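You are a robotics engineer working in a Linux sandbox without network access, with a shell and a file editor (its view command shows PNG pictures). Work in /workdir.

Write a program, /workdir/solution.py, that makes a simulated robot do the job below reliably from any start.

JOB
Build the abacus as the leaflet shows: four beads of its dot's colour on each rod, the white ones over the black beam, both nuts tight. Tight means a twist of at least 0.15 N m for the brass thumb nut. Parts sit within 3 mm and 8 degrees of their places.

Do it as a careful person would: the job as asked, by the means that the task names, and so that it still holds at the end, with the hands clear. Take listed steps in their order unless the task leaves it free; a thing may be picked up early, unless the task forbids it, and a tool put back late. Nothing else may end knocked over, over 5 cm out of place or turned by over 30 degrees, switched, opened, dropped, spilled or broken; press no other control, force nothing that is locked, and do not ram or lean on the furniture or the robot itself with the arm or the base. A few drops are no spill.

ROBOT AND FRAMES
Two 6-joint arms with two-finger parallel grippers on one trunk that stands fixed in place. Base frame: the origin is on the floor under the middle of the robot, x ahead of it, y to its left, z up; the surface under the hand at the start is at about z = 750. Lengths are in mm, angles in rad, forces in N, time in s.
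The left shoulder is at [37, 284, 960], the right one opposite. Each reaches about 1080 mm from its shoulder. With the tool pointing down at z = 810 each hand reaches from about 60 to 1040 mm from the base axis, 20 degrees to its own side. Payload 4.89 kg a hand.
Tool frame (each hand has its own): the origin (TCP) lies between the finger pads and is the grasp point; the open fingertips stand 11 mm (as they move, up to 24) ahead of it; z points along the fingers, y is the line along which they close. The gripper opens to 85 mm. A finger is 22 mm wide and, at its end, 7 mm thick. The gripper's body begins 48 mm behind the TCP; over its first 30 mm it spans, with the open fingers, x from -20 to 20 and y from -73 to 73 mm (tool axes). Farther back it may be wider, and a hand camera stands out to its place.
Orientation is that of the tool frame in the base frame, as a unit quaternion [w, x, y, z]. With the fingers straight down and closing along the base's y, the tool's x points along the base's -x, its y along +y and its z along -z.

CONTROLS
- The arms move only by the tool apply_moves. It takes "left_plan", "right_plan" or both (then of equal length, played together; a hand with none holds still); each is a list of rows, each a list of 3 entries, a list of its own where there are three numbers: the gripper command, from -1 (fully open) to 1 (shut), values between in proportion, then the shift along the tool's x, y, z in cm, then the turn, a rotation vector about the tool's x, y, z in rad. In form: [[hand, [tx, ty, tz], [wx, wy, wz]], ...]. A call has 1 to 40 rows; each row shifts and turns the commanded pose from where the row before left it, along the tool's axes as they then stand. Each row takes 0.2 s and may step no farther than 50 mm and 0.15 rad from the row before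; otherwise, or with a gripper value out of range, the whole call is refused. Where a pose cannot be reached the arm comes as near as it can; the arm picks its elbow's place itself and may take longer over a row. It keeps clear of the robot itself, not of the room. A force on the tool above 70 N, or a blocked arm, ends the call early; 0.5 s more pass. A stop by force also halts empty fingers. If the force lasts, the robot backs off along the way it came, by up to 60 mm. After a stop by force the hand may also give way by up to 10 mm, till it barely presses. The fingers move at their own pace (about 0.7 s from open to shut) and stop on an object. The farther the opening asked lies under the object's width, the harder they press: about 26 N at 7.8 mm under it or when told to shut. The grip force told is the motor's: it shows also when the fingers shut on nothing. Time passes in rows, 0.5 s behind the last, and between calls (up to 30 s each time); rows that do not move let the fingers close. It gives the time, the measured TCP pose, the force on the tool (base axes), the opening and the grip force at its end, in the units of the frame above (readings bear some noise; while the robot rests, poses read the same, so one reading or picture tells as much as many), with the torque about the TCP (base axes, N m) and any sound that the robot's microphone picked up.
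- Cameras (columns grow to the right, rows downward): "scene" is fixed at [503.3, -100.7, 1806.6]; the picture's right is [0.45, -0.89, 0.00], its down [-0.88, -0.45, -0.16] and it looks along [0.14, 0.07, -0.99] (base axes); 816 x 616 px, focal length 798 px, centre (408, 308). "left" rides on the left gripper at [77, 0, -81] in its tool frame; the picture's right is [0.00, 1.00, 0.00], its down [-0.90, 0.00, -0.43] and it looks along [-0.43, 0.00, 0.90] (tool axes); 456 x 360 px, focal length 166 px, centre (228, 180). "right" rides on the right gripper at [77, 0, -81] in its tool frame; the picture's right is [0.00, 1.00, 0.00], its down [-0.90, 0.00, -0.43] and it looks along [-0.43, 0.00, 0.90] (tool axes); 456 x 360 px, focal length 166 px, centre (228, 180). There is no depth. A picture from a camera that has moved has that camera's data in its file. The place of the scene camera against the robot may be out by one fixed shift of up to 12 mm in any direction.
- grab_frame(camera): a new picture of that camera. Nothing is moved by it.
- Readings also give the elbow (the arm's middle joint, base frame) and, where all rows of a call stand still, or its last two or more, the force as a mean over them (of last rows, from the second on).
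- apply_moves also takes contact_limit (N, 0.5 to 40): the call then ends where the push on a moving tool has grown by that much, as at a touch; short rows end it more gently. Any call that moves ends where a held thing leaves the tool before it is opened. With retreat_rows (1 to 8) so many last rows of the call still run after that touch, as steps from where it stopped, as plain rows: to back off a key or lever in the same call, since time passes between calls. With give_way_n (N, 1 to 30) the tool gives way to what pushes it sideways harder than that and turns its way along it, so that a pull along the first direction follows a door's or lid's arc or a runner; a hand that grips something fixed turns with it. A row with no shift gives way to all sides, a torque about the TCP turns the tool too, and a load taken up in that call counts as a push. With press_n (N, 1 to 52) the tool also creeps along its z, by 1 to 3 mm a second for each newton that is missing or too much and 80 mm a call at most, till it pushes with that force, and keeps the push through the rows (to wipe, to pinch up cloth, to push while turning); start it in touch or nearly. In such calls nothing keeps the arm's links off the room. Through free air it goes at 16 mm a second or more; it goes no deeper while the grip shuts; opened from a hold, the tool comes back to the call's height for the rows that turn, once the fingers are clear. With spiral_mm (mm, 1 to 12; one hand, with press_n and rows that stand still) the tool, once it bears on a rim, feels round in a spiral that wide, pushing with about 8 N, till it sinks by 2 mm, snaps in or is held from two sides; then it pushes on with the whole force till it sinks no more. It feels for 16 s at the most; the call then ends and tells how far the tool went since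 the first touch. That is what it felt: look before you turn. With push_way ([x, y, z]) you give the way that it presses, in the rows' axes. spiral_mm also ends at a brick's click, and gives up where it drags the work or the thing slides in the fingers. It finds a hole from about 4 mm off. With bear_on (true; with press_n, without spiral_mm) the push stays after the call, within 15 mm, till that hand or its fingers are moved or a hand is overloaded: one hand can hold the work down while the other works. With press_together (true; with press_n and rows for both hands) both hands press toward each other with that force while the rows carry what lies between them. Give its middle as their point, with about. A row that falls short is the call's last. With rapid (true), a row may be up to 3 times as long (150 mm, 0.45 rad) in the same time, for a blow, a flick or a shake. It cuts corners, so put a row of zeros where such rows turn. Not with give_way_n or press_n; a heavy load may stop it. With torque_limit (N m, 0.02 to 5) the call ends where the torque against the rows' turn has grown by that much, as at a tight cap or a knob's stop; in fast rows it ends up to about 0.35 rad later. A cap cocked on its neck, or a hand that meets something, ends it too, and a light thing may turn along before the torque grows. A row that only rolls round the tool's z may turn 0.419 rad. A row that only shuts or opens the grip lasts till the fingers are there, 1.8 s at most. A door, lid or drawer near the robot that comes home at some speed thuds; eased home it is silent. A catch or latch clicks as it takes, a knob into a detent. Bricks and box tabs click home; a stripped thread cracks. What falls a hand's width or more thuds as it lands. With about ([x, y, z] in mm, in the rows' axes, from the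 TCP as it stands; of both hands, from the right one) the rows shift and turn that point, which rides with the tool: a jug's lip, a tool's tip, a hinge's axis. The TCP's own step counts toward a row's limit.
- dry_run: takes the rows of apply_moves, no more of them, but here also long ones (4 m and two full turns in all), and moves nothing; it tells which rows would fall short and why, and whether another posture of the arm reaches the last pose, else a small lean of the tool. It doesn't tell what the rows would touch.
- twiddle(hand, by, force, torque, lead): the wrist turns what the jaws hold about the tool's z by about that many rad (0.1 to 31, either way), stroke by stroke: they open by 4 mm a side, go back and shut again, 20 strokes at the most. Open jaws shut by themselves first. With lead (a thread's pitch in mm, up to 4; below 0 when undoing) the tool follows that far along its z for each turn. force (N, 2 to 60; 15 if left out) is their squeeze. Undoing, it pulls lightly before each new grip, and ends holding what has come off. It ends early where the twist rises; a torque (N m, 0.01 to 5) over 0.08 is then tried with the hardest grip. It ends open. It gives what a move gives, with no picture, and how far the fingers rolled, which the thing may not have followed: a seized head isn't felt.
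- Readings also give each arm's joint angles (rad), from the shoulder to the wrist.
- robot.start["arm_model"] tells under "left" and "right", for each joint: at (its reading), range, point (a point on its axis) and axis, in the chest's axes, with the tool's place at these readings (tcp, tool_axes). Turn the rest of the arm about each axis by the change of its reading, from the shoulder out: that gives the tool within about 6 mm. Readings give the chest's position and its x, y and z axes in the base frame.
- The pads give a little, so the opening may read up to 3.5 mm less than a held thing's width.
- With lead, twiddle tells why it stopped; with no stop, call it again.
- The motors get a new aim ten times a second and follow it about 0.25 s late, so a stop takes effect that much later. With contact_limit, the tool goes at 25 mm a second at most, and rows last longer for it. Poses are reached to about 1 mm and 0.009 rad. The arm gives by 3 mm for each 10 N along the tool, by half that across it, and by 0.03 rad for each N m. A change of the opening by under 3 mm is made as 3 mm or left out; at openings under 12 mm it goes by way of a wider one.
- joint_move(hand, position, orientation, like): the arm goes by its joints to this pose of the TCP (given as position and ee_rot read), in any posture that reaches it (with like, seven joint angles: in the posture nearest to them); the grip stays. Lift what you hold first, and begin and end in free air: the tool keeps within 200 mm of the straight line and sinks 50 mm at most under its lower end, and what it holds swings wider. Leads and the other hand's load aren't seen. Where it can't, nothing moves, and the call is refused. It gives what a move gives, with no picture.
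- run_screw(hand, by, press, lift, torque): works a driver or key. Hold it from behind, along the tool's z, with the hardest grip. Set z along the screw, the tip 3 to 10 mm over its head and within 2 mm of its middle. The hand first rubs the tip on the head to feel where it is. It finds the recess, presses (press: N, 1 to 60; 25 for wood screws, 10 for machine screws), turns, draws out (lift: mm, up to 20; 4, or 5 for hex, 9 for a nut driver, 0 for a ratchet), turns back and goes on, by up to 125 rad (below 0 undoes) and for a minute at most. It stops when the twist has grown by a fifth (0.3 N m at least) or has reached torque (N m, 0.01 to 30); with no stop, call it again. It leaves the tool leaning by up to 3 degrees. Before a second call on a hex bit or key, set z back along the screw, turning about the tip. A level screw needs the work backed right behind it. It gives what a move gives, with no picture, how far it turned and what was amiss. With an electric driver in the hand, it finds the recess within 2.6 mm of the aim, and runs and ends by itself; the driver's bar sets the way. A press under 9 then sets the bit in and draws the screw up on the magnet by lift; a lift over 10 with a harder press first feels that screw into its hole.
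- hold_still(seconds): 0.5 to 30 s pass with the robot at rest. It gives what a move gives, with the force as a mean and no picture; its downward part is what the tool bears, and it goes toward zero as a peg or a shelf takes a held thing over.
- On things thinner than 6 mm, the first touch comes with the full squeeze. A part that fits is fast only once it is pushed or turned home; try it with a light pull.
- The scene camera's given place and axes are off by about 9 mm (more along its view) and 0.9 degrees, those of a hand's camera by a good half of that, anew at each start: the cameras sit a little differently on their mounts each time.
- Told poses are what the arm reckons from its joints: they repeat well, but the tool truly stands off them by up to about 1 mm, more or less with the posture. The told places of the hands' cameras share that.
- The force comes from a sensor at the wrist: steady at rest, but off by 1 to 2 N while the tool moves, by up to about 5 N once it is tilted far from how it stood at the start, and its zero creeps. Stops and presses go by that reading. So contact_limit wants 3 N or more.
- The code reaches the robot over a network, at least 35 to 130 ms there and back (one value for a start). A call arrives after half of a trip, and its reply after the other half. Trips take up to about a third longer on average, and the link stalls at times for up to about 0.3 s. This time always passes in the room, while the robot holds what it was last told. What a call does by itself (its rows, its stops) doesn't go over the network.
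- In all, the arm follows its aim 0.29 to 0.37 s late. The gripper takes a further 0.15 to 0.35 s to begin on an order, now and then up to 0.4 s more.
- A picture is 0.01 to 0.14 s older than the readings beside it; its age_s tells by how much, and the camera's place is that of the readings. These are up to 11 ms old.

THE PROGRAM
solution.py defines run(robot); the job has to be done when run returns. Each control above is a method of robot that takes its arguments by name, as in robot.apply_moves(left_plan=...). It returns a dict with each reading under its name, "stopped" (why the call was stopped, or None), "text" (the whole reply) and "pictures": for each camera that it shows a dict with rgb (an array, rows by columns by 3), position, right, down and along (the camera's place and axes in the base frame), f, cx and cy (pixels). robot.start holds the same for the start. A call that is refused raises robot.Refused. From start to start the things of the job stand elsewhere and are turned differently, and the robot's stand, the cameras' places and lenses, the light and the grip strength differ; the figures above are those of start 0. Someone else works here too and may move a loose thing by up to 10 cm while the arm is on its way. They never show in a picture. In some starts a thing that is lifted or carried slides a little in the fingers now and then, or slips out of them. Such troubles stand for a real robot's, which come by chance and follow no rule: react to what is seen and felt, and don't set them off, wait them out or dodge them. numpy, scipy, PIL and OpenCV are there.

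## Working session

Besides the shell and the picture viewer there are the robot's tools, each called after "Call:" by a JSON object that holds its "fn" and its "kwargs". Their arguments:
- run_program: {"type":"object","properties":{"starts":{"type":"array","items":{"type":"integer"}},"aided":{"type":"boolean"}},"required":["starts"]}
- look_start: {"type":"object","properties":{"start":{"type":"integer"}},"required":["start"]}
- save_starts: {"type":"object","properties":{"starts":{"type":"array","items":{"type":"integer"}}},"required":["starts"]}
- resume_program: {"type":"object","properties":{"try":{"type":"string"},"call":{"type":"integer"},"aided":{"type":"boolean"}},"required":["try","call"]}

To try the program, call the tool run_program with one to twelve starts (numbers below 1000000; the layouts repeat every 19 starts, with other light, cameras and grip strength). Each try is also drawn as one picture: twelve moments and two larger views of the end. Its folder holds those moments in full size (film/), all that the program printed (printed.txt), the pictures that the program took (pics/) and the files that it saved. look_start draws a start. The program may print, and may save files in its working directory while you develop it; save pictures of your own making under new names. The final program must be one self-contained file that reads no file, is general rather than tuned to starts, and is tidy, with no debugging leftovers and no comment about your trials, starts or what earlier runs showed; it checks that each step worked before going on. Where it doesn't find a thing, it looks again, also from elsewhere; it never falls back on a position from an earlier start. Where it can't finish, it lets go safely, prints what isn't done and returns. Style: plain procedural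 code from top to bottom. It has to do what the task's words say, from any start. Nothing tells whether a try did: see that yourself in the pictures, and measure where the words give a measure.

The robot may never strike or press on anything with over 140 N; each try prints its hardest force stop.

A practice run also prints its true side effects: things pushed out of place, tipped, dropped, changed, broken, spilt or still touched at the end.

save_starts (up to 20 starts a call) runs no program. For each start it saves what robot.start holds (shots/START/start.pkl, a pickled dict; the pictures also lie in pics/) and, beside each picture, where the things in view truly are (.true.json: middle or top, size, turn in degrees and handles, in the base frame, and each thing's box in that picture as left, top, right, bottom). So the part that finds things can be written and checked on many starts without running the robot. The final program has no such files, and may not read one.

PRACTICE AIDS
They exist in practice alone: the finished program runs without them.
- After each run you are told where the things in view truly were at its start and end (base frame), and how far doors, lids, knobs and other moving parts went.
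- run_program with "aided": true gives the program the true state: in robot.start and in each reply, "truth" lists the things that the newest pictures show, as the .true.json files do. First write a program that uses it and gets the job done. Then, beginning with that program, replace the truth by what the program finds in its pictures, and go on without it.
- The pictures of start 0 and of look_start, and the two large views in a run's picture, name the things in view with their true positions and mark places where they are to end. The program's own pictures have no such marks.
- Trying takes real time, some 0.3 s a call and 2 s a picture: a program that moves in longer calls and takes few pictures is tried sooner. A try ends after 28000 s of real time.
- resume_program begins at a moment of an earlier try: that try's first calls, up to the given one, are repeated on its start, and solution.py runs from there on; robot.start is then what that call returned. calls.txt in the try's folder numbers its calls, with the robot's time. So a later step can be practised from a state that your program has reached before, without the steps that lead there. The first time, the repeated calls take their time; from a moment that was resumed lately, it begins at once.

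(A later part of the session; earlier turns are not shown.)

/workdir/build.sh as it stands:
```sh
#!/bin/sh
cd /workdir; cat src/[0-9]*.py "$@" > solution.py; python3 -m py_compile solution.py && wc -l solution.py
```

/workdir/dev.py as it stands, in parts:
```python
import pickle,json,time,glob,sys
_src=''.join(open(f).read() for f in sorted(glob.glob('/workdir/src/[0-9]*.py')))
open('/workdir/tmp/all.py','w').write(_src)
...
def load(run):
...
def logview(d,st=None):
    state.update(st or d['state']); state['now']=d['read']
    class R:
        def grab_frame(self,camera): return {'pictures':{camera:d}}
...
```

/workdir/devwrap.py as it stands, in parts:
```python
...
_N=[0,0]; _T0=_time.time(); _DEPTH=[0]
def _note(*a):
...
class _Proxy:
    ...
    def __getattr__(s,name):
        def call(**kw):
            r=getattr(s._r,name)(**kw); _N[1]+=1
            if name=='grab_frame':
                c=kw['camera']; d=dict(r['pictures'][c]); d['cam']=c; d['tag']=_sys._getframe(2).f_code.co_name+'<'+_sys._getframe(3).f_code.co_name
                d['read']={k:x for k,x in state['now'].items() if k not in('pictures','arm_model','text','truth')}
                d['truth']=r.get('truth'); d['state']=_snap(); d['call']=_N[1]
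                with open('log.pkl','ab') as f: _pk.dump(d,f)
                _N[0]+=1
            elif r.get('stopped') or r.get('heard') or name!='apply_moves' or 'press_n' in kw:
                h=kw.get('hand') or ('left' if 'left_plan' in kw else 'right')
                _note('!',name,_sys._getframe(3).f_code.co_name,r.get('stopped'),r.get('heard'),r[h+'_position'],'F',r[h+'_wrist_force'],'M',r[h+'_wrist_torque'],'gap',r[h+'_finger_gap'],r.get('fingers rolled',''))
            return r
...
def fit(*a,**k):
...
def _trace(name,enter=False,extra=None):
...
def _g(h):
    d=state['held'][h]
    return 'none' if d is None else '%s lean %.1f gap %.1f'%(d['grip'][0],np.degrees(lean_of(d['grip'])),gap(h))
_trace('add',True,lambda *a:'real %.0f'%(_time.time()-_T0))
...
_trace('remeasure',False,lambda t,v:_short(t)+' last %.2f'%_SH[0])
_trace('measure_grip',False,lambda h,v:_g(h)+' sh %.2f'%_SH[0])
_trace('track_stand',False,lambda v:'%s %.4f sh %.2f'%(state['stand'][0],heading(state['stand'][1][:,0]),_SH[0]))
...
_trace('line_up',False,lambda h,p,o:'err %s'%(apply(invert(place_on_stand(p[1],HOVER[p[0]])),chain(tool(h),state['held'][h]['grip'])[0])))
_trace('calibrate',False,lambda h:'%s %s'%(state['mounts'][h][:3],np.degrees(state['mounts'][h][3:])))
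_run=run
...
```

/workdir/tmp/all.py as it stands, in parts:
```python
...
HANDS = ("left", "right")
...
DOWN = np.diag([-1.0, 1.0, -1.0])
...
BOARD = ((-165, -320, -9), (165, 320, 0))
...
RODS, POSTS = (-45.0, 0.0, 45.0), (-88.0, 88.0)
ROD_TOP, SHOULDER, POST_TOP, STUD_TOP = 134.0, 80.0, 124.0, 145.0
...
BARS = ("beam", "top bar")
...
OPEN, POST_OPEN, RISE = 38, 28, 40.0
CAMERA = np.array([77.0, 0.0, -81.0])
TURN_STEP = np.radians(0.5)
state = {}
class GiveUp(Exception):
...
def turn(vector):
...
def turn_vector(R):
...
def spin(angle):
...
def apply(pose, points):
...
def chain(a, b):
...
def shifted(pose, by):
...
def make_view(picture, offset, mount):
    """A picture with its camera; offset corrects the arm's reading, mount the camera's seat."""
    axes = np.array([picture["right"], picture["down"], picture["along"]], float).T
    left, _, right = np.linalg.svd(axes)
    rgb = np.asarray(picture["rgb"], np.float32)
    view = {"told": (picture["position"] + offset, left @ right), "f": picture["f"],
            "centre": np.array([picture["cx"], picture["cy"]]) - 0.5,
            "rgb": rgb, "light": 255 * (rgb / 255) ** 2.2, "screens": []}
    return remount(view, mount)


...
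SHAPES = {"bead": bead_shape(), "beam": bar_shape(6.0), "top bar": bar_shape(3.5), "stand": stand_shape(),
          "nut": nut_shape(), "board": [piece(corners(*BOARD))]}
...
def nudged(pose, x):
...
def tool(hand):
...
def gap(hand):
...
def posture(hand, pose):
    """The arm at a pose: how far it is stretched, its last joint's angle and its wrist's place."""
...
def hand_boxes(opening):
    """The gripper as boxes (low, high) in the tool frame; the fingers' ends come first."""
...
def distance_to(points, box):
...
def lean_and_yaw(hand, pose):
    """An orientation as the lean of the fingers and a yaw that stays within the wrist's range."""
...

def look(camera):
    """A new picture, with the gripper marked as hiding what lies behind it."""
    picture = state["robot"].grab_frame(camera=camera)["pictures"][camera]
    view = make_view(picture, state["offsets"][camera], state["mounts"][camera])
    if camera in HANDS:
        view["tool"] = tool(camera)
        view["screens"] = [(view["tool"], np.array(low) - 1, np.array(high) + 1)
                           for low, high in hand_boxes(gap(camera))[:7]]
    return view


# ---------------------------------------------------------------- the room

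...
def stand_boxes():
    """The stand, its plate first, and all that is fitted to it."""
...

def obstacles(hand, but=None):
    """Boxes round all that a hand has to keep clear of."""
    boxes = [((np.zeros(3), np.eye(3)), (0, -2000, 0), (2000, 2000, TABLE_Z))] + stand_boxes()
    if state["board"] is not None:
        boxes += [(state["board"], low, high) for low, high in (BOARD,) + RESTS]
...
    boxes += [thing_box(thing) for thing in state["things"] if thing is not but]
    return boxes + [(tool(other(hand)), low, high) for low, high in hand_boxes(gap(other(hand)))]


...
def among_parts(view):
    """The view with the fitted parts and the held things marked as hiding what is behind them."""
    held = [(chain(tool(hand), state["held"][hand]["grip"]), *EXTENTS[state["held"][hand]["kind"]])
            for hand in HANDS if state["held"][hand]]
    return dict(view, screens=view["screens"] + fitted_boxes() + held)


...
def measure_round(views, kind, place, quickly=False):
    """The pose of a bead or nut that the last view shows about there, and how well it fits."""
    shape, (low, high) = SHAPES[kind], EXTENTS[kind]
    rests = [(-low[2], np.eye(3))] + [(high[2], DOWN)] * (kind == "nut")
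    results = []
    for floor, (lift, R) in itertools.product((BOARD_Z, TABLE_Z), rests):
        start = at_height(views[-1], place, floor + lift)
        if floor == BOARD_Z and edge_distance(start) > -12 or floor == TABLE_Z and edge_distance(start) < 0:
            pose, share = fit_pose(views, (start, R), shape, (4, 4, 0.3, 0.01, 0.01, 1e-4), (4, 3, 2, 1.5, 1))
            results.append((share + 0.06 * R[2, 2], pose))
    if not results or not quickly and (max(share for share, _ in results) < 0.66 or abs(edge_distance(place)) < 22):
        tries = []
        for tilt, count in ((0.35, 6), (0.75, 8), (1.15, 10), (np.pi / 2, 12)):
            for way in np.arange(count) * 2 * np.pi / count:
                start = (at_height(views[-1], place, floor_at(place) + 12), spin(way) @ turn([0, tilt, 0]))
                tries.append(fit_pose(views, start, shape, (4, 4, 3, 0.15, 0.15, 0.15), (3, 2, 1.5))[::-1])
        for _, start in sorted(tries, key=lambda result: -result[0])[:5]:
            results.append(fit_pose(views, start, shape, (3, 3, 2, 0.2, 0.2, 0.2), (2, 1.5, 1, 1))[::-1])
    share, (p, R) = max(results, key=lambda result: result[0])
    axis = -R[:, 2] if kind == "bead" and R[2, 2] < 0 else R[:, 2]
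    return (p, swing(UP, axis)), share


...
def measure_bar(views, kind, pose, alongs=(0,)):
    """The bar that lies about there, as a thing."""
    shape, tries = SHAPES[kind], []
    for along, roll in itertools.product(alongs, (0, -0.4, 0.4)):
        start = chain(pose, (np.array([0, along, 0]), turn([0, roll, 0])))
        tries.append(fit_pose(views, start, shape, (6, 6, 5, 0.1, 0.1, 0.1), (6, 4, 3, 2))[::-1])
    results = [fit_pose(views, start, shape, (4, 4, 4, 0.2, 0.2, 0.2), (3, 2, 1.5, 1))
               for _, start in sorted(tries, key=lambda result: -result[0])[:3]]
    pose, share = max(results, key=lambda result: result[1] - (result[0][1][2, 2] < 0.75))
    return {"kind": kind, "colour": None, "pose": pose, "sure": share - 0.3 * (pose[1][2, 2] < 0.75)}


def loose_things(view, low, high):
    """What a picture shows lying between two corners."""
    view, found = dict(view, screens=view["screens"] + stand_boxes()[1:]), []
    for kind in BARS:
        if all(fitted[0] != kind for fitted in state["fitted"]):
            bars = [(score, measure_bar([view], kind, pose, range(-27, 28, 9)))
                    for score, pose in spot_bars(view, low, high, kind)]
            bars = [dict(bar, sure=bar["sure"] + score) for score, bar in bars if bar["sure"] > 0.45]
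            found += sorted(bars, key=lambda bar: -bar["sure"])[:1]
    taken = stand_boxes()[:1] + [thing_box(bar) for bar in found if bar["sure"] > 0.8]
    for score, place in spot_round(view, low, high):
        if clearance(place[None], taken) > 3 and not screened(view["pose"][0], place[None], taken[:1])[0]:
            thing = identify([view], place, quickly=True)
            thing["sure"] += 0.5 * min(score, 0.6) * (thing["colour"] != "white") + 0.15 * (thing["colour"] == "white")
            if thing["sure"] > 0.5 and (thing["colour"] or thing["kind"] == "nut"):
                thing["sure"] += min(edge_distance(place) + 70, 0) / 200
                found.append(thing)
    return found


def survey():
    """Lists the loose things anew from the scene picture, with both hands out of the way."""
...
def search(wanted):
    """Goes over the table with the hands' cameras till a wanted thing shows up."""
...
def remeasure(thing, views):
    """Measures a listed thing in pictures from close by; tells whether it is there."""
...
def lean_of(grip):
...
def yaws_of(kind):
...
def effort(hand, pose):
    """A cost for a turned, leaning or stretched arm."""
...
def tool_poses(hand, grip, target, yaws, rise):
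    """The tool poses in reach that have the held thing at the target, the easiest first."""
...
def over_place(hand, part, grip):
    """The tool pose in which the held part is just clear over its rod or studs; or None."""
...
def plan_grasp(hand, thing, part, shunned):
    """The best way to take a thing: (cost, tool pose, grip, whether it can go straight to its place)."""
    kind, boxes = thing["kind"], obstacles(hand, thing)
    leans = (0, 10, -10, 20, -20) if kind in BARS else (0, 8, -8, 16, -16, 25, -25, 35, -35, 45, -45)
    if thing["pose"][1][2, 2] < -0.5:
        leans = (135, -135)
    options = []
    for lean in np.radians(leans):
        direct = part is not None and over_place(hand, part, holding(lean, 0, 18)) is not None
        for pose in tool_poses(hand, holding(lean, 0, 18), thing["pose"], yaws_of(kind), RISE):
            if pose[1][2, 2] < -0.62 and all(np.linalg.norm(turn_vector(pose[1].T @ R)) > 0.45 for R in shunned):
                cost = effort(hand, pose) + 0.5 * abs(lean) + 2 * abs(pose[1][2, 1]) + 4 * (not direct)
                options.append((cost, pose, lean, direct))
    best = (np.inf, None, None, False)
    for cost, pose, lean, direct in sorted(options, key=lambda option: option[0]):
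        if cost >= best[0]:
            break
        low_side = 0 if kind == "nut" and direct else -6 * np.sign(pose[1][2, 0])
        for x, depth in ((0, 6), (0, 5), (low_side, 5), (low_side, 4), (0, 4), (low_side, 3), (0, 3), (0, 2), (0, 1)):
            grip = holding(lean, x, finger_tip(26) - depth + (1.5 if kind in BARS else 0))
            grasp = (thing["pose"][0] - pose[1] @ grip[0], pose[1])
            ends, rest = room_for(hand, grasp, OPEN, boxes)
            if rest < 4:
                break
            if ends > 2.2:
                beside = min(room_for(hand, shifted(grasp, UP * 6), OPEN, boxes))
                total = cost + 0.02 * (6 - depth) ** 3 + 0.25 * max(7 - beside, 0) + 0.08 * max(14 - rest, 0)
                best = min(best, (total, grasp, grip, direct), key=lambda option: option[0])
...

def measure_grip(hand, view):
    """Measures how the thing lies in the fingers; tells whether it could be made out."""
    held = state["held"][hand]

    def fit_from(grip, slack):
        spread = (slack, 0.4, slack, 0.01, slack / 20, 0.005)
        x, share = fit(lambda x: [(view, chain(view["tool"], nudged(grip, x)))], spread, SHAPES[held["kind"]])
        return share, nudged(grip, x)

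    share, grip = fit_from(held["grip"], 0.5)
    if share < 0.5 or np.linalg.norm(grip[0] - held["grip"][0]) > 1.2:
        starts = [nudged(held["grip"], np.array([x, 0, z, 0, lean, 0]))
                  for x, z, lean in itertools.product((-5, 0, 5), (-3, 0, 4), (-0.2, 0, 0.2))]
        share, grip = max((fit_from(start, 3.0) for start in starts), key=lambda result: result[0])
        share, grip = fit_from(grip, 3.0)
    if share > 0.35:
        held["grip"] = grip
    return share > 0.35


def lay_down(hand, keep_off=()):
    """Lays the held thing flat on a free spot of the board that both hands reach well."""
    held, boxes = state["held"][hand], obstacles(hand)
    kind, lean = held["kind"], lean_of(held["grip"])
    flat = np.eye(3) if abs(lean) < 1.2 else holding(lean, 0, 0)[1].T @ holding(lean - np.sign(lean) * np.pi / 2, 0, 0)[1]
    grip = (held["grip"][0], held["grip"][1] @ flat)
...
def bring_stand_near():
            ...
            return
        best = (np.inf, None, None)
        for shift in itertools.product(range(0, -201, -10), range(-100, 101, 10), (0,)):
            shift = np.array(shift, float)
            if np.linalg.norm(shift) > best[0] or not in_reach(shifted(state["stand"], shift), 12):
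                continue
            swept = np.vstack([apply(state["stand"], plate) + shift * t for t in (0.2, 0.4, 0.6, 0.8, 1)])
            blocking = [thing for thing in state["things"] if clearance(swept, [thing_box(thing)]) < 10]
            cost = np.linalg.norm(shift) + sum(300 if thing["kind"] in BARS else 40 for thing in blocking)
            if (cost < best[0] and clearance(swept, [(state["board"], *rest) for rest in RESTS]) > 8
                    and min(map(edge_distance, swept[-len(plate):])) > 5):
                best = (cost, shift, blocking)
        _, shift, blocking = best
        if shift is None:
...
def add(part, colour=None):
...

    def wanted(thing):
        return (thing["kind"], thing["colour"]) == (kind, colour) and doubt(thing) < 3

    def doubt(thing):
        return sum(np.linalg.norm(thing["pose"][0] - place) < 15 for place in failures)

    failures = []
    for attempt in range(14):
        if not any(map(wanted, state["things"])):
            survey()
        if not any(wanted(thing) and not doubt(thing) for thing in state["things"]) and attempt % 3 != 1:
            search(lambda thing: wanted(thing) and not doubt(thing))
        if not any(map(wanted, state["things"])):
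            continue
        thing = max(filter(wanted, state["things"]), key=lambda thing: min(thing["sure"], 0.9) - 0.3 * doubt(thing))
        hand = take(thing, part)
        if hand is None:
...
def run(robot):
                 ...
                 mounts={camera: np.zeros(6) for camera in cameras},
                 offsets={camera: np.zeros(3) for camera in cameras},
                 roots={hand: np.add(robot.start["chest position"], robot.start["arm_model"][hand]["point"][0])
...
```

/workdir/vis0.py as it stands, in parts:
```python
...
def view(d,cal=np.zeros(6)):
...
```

View /workdir/tmp/a.png

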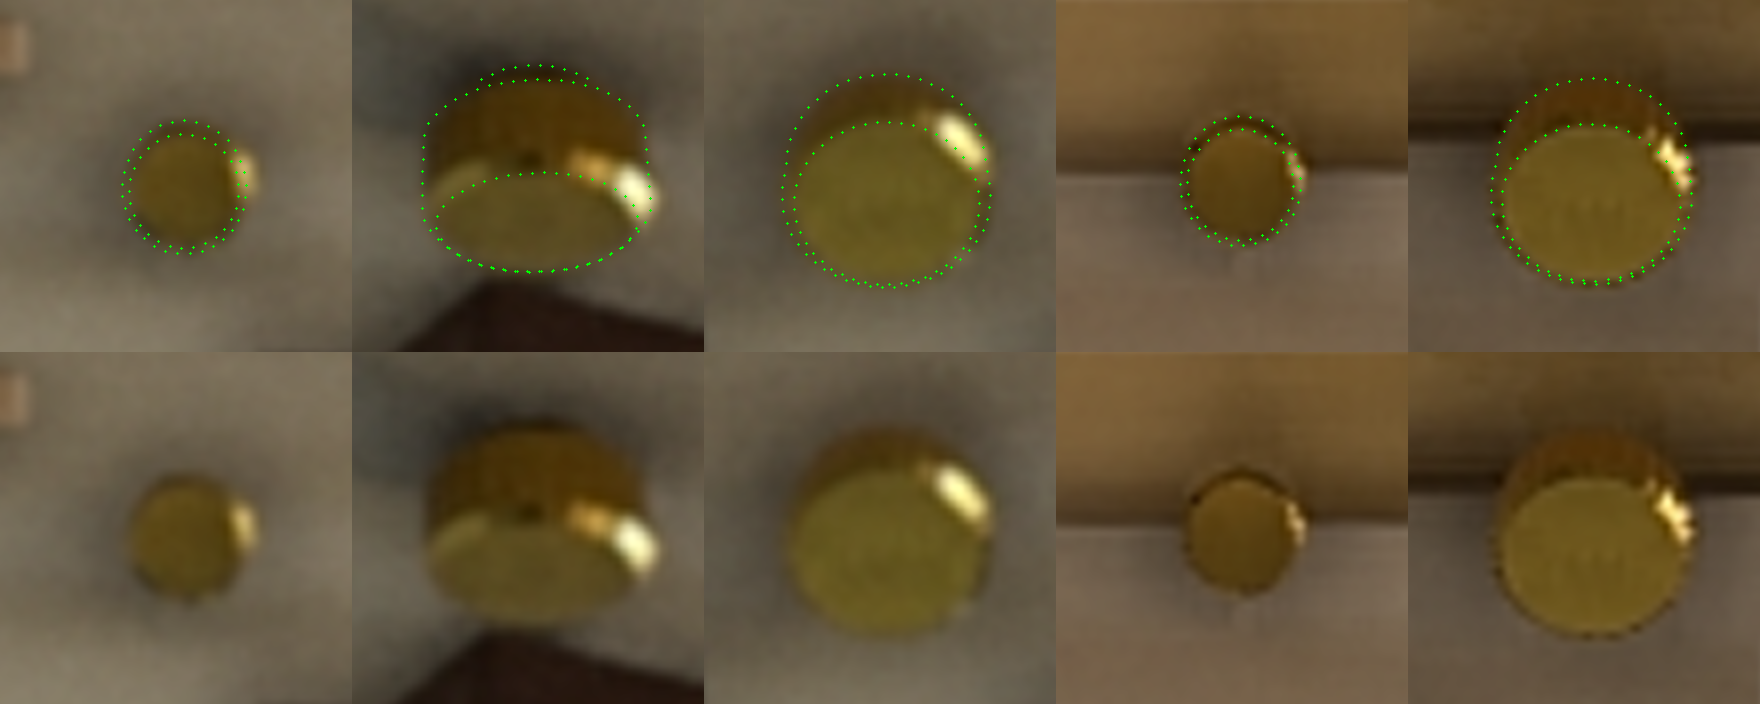

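```bash
cd /workdir && cat > ed.py <<'E'
import glob
def sub(old,new,count=1):
    hits=[p for p in sorted(glob.glob('/workdir/src/[0-9]*.py')) if old in open(p).read()]
    assert len(hits)==1,(len(hits),old[:80])
    s=open(hits[0]).read(); assert count==0 or s.count(old)==count,(s.count(old),old[:80])
    open(hits[0],'w').write(s.replace(old,new))
def fn(name,new):
    "replaces a whole top-level function"
    import re
    for p in sorted(glob.glob('/workdir/src/[0-9]*.py')):
        s=open(p).read(); m=re.search(r'^def %s\(.*?(?=\n\n\n|\n\n\Z|\n\Z)'%name,s,re.S|re.M)
        if m:
            end=m.end()
            if not new.strip(): end=min(end+3,len(s))
            open(p,'w').write(s[:m.start()]+new.strip('\n')+s[end:]); return
    raise Exception(name)
E
cp -r src src_v1; python3 - <<'E'
from ed import *
sub("CAMERA = np.array([77.0, 0.0, -81.0])","CAMERA = np.array([76.9, 0.0, -81.5])")
fn("look",'''
def look(camera):
    """A new picture. A hand's camera is placed so that it agrees with the arm's own readings."""
    picture = state["robot"].grab_frame(camera=camera)["pictures"][camera]
    offset, screens = np.zeros(3), []
    if camera in HANDS:
        state["slips"][camera].append(apply(tool(camera), CAMERA) - state["offsets"][camera] - picture["position"])
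        offset = state["offsets"][camera] + np.mean(state["slips"][camera], 0)
        screens = [(tool(camera), np.array(low) - 1, np.array(high) + 1) for low, high in hand_boxes(gap(camera))[:7]]
    return dict(make_view(picture, offset, state["mounts"][camera]), screens=screens,
                tools={hand: tool(hand) for hand in HANDS})
'''.replace("slips","discords"))
sub('''"light": 255 * (rgb / 255) ** 2.2, "screens": []}''','''"light": 255 * (rgb / 255) ** 2.2}''')
sub('''held = [(chain(tool(hand), state["held"][hand]["grip"])''','''held = [(chain(view["tools"][hand], state["held"][hand]["grip"])''')
sub('''offsets={camera: np.zeros(3) for camera in cameras},''','''offsets={hand: np.zeros(3) for hand in HANDS}, discords={hand: [] for hand in HANDS},''')
sub('''        leaflet = chain(state["board"], (np.array([BOARD[1][0] + 30, 0, 0]), turn([0, 0.5, 0])))
        boxes.append((leaflet, (0, -300, -20), (100, 300, 310)))
''','''        boxes.append(leaflet_box())
''')
sub('''def obstacles(hand, but=None):''','''def leaflet_box():
    """The leaflet leans back, close behind the board."""
    foot = chain(state["board"], (np.array([BOARD[1][0] + 30, 0, 0]), turn([0, 0.5, 0])))
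    return foot, (0, -300, -20), (100, 300, 310)


def obstacles(hand, but=None):''')
sub('''view, found = dict(view, screens=view["screens"] + stand_boxes()[1:]), []''','''view, found = dict(view, screens=view["screens"] + stand_boxes()[1:] + [leaflet_box()]), []''')
sub("results.append((share + 0.06 * R[2, 2], pose))","results.append((share + (0.06 if quickly or len(views) > 1 else 0.12) * R[2, 2], pose))")
sub("itertools.product(alongs, (0, -0.4, 0.4))","itertools.product(alongs, (0, -0.4, 0.4) if len(alongs) > 1 else np.linspace(-0.4, 0.4, 7))")
fn("holding",'''
def holding(lean, x, z, roll=0.0):
    """The pose in the tool frame of a thing that is held with this lean and roll, at x and z."""
    return np.array([x, 0.0, z]), turn([roll, 0, 0]) @ turn([0, lean, 0]) @ DOWN @ spin(np.pi / 2)
''')
sub('''    for lean in np.radians(leans):
        direct = part is not None and over_place(hand, part, holding(lean, 0, 18)) is not None
        for pose in tool_poses(hand, holding(lean, 0, 18), thing["pose"], yaws_of(kind), RISE):
            if pose[1][2, 2] < -0.62 and all(np.linalg.norm(turn_vector(pose[1].T @ R)) > 0.45 for R in shunned):
                cost = effort(hand, pose) + 0.5 * abs(lean) + 2 * abs(pose[1][2, 1]) + 4 * (not direct)
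                options.append((cost, pose, lean, direct))
    best = (np.inf, None, None, False)
    for cost, pose, lean, direct in sorted(options, key=lambda option: option[0]):''','''    for lean in np.radians(leans):
        direct = part is not None and over_place(hand, part, holding(lean, 0, 18)) is not None
        for roll in (0, 0.15, -0.15, 0.3, -0.3) if kind in BARS else (0,):
            for pose in tool_poses(hand, holding(lean, 0, 18, roll), thing["pose"], yaws_of(kind), RISE):
                if pose[1][2, 2] < -0.62 and all(np.linalg.norm(turn_vector(pose[1].T @ R)) > 0.3 for R in shunned):
                    cost = effort(hand, pose) + 0.5 * abs(lean) + 2 * abs(pose[1][2, 1]) + 6 * abs(roll)
                    options.append((cost + 4 * (not direct), pose, lean, roll, direct))
    best = (np.inf, None, None, False)
    for cost, pose, lean, roll, direct in sorted(options, key=lambda option: option[0]):''')
sub("(1.5 if kind in BARS else 0))","(1.5 if kind in BARS else 0), roll)")
fn("measure_grip",'''
def measure_grip(hand, view):
    """Measures how the thing lies in the fingers; tells whether it could be made out."""
    held = state["held"][hand]
    bar = held["kind"] in BARS

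    def fit_from(grip, slack):
        spread = (slack, 0.4, slack, slack / (25 if bar else 60), slack / 20, 0.005)
        x, share = fit(lambda x: [(view, chain(view["tools"][hand], nudged(grip, x)))], spread, SHAPES[held["kind"]],
                       (6, 4, 3, 2, 1.5, 1) if bar else (3, 2, 1.5, 1))
        return share, nudged(grip, x)

    best = fit_from(held["grip"], 0.5)
    if bar or best[0] < 0.5 or np.linalg.norm(best[1][0] - held["grip"][0]) > 1.2:
        leans = (0, -0.08, 0.08, -0.16, 0.16) if bar else (0, -0.25, 0.25)
        for lean, x, z, roll in itertools.product(leans, (0, -5, 5), (0, -3, 4), (0, -0.2, 0.2) if bar else (0,)):
            start = nudged(held["grip"], np.array([x, 0, z, roll, lean, 0]))
            best = max(best, fit_from(start, 3.0), key=lambda result: result[0])
            if best[0] > 0.72:
                break
        best = fit_from(best[1], 3.0)
    if best[0] > 0.35:
        held["grip"] = best[1]
    return best[0] > 0.35
''')
sub('''            cost = np.linalg.norm(shift) + sum(300 if thing["kind"] in BARS else 40 for thing in blocking)
''','''            cost = np.linalg.norm(shift) + sum(300 if thing["kind"] in BARS else 40 for thing in blocking)
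            frame = (shifted(state["stand"], shift), (0, POSTS[0], -30), (0, POSTS[1], STUD_TOP))
            cost += sum(2 * max(105 - distance_to(thing["pose"][0], frame), 0)
                        for thing in state["things"] if thing["kind"] in BARS)
''')
sub('''    def wanted(thing):
        return (thing["kind"], thing["colour"]) == (kind, colour) and doubt(thing) < 3

    def doubt(thing):
        return sum(np.linalg.norm(thing["pose"][0] - place) < 15 for place in failures)

    failures = []
    for attempt in range(14):
        if not any(map(wanted, state["things"])):
            survey()
        if not any(wanted(thing) and not doubt(thing) for thing in state["things"]) and attempt % 3 != 1:
            search(lambda thing: wanted(thing) and not doubt(thing))
        if not any(map(wanted, state["things"])):
            continue
        thing = max(filter(wanted, state["things"]), key=lambda thing: min(thing["sure"], 0.9) - 0.3 * doubt(thing))
''','''    def promise(thing):
        if (thing["kind"], thing["colour"]) != (kind, colour):
            return 0.0
        return min(thing["sure"], 0.9) - sum(0.15 for place in failures if np.linalg.norm(thing["pose"][0] - place) < 15)

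    def likely(thing):
        return promise(thing) > 0.57

    failures = []
    for attempt in range(14):
        if not any(map(likely, state["things"])):
            survey()
        if not any(map(likely, state["things"])) and attempt % 3 != 1:
            search(likely)
        thing = max(state["things"], key=promise, default=None)
        if thing is None or promise(thing) < 0.25:
            continue
''')
E
sed -i 's/"tool"\]/"tools"][h]/g' t10.py
python3 - <<'E'
s=open('/workdir/devwrap.py').read()
s=s.replace("""            r=getattr(s._r,name)(**kw); _N[1]+=1
""","""            h=kw.get('hand') or ('left' if 'left_plan' in kw else 'right'); goal=tool(h)
            r=getattr(s._r,name)(**kw); _N[1]+=1
            if name=='apply_moves' and not r['stopped'] and 'press_n' not in kw:
                for row in kw[h+'_plan']: goal=chain(goal,(np.array(row[1])*10,turn(row[2])))
                miss=np.array(r[h+'_position'])+state['offsets'][h]-goal[0]
                if np.linalg.norm(miss)>2.5: _note('! short',_sys._getframe(3).f_code.co_name,h,miss,'goal',goal[0],np.degrees(lean_and_yaw(h,goal)),'stretch %.0f roll %.2f'%posture(h,goal)[:2],r['text'][:0],r[h+'_wrist_force'])
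""")
s=s.replace("r.get('stopped'),r.get('heard')","str(r.get('stopped')).split('; the comm')[0].replace('the force on the tool changed by as much as was asked','touch'),r.get('heard')")
s=s.replace("'%s lean %.1f gap %.1f'%(d['grip'][0],np.degrees(lean_of(d['grip'])),gap(h))","'%s %s lean %.1f roll %.1f gap %.1f'%(h,d['grip'][0],np.degrees(lean_of(d['grip'])),np.degrees(np.arcsin(d['grip'][1][1,2])),gap(h))")
s=s.replace("""_trace('calibrate',""","""_trace('plan_grasp',False) if 0 else None
_trace('calibrate',""")
open('/workdir/devwrap.py','w').write(s)
s=open('/workdir/dev.py').read()
s=s.replace("    class R:","    state.setdefault('discords',{h:[] for h in HANDS}); state['discords']={h:list(x) for h,x in state['discords'].items()}\n    class R:")
open('/workdir/dev.py','w').write(s)
E
cat > t15.py <<'E'
from dev import *
L=load('011_start9'); v=logview(L[110])
th=[t for t in state['things'] if t['kind']=='top bar'][0]
print(remeasure(th,[v]),th['pose'][0])
for h in HANDS:
    c,g,grip,direct=plan_grasp(h,th,('top bar',0,130.),[])
    print(h,c,direct,g and (g[0],np.degrees(lean_and_yaw(h,g)),grip[0],np.degrees(np.arcsin(grip[1][1,2]))))
for run in ('011_start0','011_start6','011_start9'):
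    L=load(run); n=0
    for i,d in enumerate(L):
        h=d['cam']
        if h in HANDS and d['tag'].startswith('aim<') and d['state']['held'][h] and n<24:
            n+=1
            st=dict(d['state']); st['discords']={h:[]}
            for e in L[:i]:
                if e['cam']==h: st['discords'][h].append((state.update(now=e['read'],offsets=st['offsets']),apply(tool(h),CAMERA)-st['offsets'][h]-e['position'])[1])
            v=logview(d,st); t0=time.time(); ok=measure_grip(h,v); g=state['held'][h]['grip']
            print(run,i,state['held'][h]['kind'],ok,g[0],'lean %.1f roll %.1f gap %.1f  %.1fs'%(np.degrees(lean_of(g)),np.degrees(np.arcsin(g[1][1,2])),gap(h),time.time()-t0))
E
python3 t15.py
```

```text
True [ 886.18 -251.93  760.42]
left inf False None
right 2.258011488534181 True (array([ 880.18, -257.94,  781.79]), array([15.74, -0.01, -0.13]), array([-6. ,  0. , 22.2]), np.float64(-8.594366926962348))
011_start0 22 bead True [-0.23 -0.05 17.49] lean -0.2 roll -0.1 gap 24.0  0.0s
011_start0 26 bead True [-0.07 -0.26 17.1 ] lean -0.3 roll -0.0 gap 25.9  0.0s
011_start0 30 bead True [ 1.39 -0.33 17.84] lean 0.1 roll -0.0 gap 24.5  0.0s
011_start0 34 bead True [ 1.8  -0.31 17.12] lean -0.3 roll -0.1 gap 25.9  0.0s
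011_start0 38 bead True [ 0.6   0.11 16.58] lean 0.4 roll -0.0 gap 25.9  0.0s
011_start0 42 bead True [-0.    0.01 18.03] lean -0.1 roll -0.1 gap 24.0  0.0s
011_start0 46 bead True [ 0.87 -0.04 17.58] lean -0.2 roll -0.0 gap 24.5  0.0s
011_start0 50 bead True [-0.04 -0.11 16.83] lean -0.3 roll -0.0 gap 24.5  0.0s
011_start0 54 bead True [-0.53 -0.14 17.89] lean -0.4 roll -0.0 gap 25.7  0.0s
011_start0 58 bead True [ 3.75  0.08 19.36] lean 7.3 roll -0.9 gap 24.0  0.0s
011_start0 62 bead True [-0.19  0.23 17.77] lean 0.2 roll 0.0 gap 24.0  0.0s
011_start0 66 bead True [ 0.54 -0.09 17.55] lean 0.5 roll -0.0 gap 25.9  0.0s
011_start0 71 beam True [-0.18 -0.45 19.24] lean -0.5 roll -0.6 gap 24.0  0.1s
011_start0 72 beam True [-0.44 -0.18 19.4 ] lean -0.3 roll -0.4 gap 24.0  0.1s
011_start0 76 bead True [-0.06 -0.01 17.17] lean -0.3 roll -0.0 gap 25.7  0.0s
011_start0 80 bead True [-0.36 -0.17 18.23] lean 0.3 roll -0.0 gap 25.7  0.0s
011_start0 84 bead True [ 8.32 -0.08 19.1 ] lean 16.1 roll -0.7 gap 24.0  0.0s
011_start0 88 top bar True [ 0.2  -0.12 19.64] lean -0.3 roll -9.6 gap 25.2  0.1s
011_start0 89 top bar True [ 0.03 -0.22 19.64] lean -0.3 roll -9.7 gap 25.2  0.1s
011_start0 91 top bar True [ 0.48 -0.06 19.55] lean -0.1 roll -10.0 gap 25.2  0.1s
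011_start0 92 top bar True [ 0.23  0.06 20.04] lean -0.1 roll -9.4 gap 25.2  0.1s
011_start0 94 top bar True [ 0.21 -0.02 19.54] lean -0.1 roll -9.9 gap 25.2  3.0s
011_start0 95 top bar True [ 0.28 -0.36 19.93] lean -0.0 roll -10.2 gap 25.2  0.1s
011_start0 97 top bar True [ 0.31  0.07 19.44] lean -0.1 roll -9.6 gap 25.2  3.2s
011_start6 19 bead True [ 5.38 -0.18 17.88] lean 8.5 roll -0.0 gap 24.1  0.0s
011_start6 23 bead True [-5.89 -0.49 17.72] lean -7.2 roll -0.0 gap 25.2  0.0s
011_start6 27 bead True [-0.55 -0.41 17.3 ] lean 0.5 roll -0.1 gap 26.0  0.0s
011_start6 31 bead True [ 0.59 -0.26 16.84] lean 0.9 roll -0.0 gap 24.1  0.0s
011_start6 35 bead True [ 0.13 -0.47 18.06] lean 0.2 roll -0.1 gap 26.0  0.0s
011_start6 39 bead True [-0.69 -0.28 17.45] lean 0.3 roll -0.0 gap 26.0  0.0s
011_start6 43 bead True [-6.27 -0.59 18.03] lean -7.4 roll -0.1 gap 24.1  0.0s
011_start6 47 bead True [-6.25  0.   18.53] lean -6.8 roll -0.0 gap 25.5  0.0s
011_start6 51 bead True [-0.29 -0.38 16.98] lean 0.8 roll 0.0 gap 26.0  0.0s
011_start6 55 bead True [ 0.28 -0.54 16.57] lean 0.5 roll -0.1 gap 24.1  0.0s
011_start6 59 bead True [-0.05 -0.18 16.85] lean 0.5 roll -0.0 gap 24.1  0.0s
011_start6 63 bead True [-0.33 -0.49 17.08] lean 0.8 roll -0.1 gap 25.2  0.0s
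011_start6 68 beam True [ 1.07 -0.83 18.22] lean -0.2 roll 4.1 gap 24.9  3.3s
011_start6 72 bead True [ 4.61 -0.51 16.16] lean 5.9 roll -1.2 gap 24.1  0.0s
011_start6 76 bead True [-1.5  -0.55 17.08] lean 1.0 roll -0.1 gap 25.5  0.0s
011_start6 80 bead True [-1.58 -0.47 18.3 ] lean 3.0 roll -0.1 gap 25.5  0.0s
011_start6 84 top bar True [ 8.19 -0.56 21.38] lean -0.1 roll 3.7 gap 24.4  0.1s
011_start6 89 nut True [ 0.03 -0.41 16.3 ] lean -0.2 roll -0.1 gap 24.9  0.0s
011_start6 91 nut True [-0.13 -0.16 16.08] lean -0.5 roll -0.1 gap 24.9  0.0s
011_start6 95 nut True [ 0.01 -0.28 16.78] lean -0.2 roll -0.0 gap 24.9  0.0s
011_start6 97 nut True [-0.09 -0.36 16.57] lean -0.5 roll -0.0 gap 24.9  0.0s
011_start9 19 bead True [ 6.07  0.2  18.9 ] lean 15.7 roll 0.0 gap 25.9  0.0s
011_start9 23 bead True [ 5.88  0.03 18.03] lean 15.8 roll -0.0 gap 24.5  0.0s
011_start9 27 bead True [ 5.66  0.06 18.34] lean 7.5 roll -0.0 gap 25.7  0.0s
011_start9 31 bead True [-0.19 -0.05 17.33] lean 8.3 roll -0.0 gap 24.0  0.0s
011_start9 38 bead True [ 6.95  0.28 20.09] lean 15.9 roll 0.0 gap 24.5  0.0s
011_start9 39 bead True [ 7.24  0.27 20.19] lean 15.5 roll 0.0 gap 24.5  0.0s
011_start9 43 bead True [-6.3   0.02 17.71] lean -6.9 roll 0.0 gap 25.7  0.0s
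011_start9 47 bead True [ 5.24  0.04 18.21] lean 15.9 roll -0.0 gap 25.7  0.0s
011_start9 51 bead True [-6.59  0.01 17.5 ] lean -16.1 roll -0.0 gap 24.0  0.0s
011_start9 55 bead True [ 6.05  0.11 18.83] lean 8.1 roll 0.0 gap 24.0  0.0s
011_start9 59 bead True [ 5.74  0.04 19.51] lean 15.8 roll -0.0 gap 25.7  0.0s
011_start9 63 bead True [ 6.58 -0.03 18.3 ] lean 8.1 roll -0.0 gap 24.0  0.0s
011_start9 67 bead True [ 6.75  0.08 18.16] lean 8.2 roll 0.0 gap 24.7  0.0s
011_start9 92 beam True [ 1.72 -0.31 20.18] lean -0.2 roll -3.4 gap 24.5  3.5s
011_start9 97 bead True [-0.07 -0.05 17.61] lean 0.6 roll -0.0 gap 25.2  0.0s
011_start9 101 bead True [ 0.39  0.28 17.47] lean 0.4 roll 0.0 gap 25.7  0.0s
011_start9 107 bead True [ 6.34  0.02 18.86] lean 15.8 roll -0.0 gap 25.2  0.0s
011_start9 108 bead True [ 6.18  0.24 18.71] lean 15.8 roll -0.0 gap 25.2  0.0s
```

```bash
cd /workdir && ./build.sh devwrap.py && (nohup sh -c 'for i in $(seq 1 60); do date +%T; top -b -n1 | sed -n "3,4p;8,10p"; sleep 120; done' > tmp/top.log 2>&1 &)
```

```text
1594 solution.py
```

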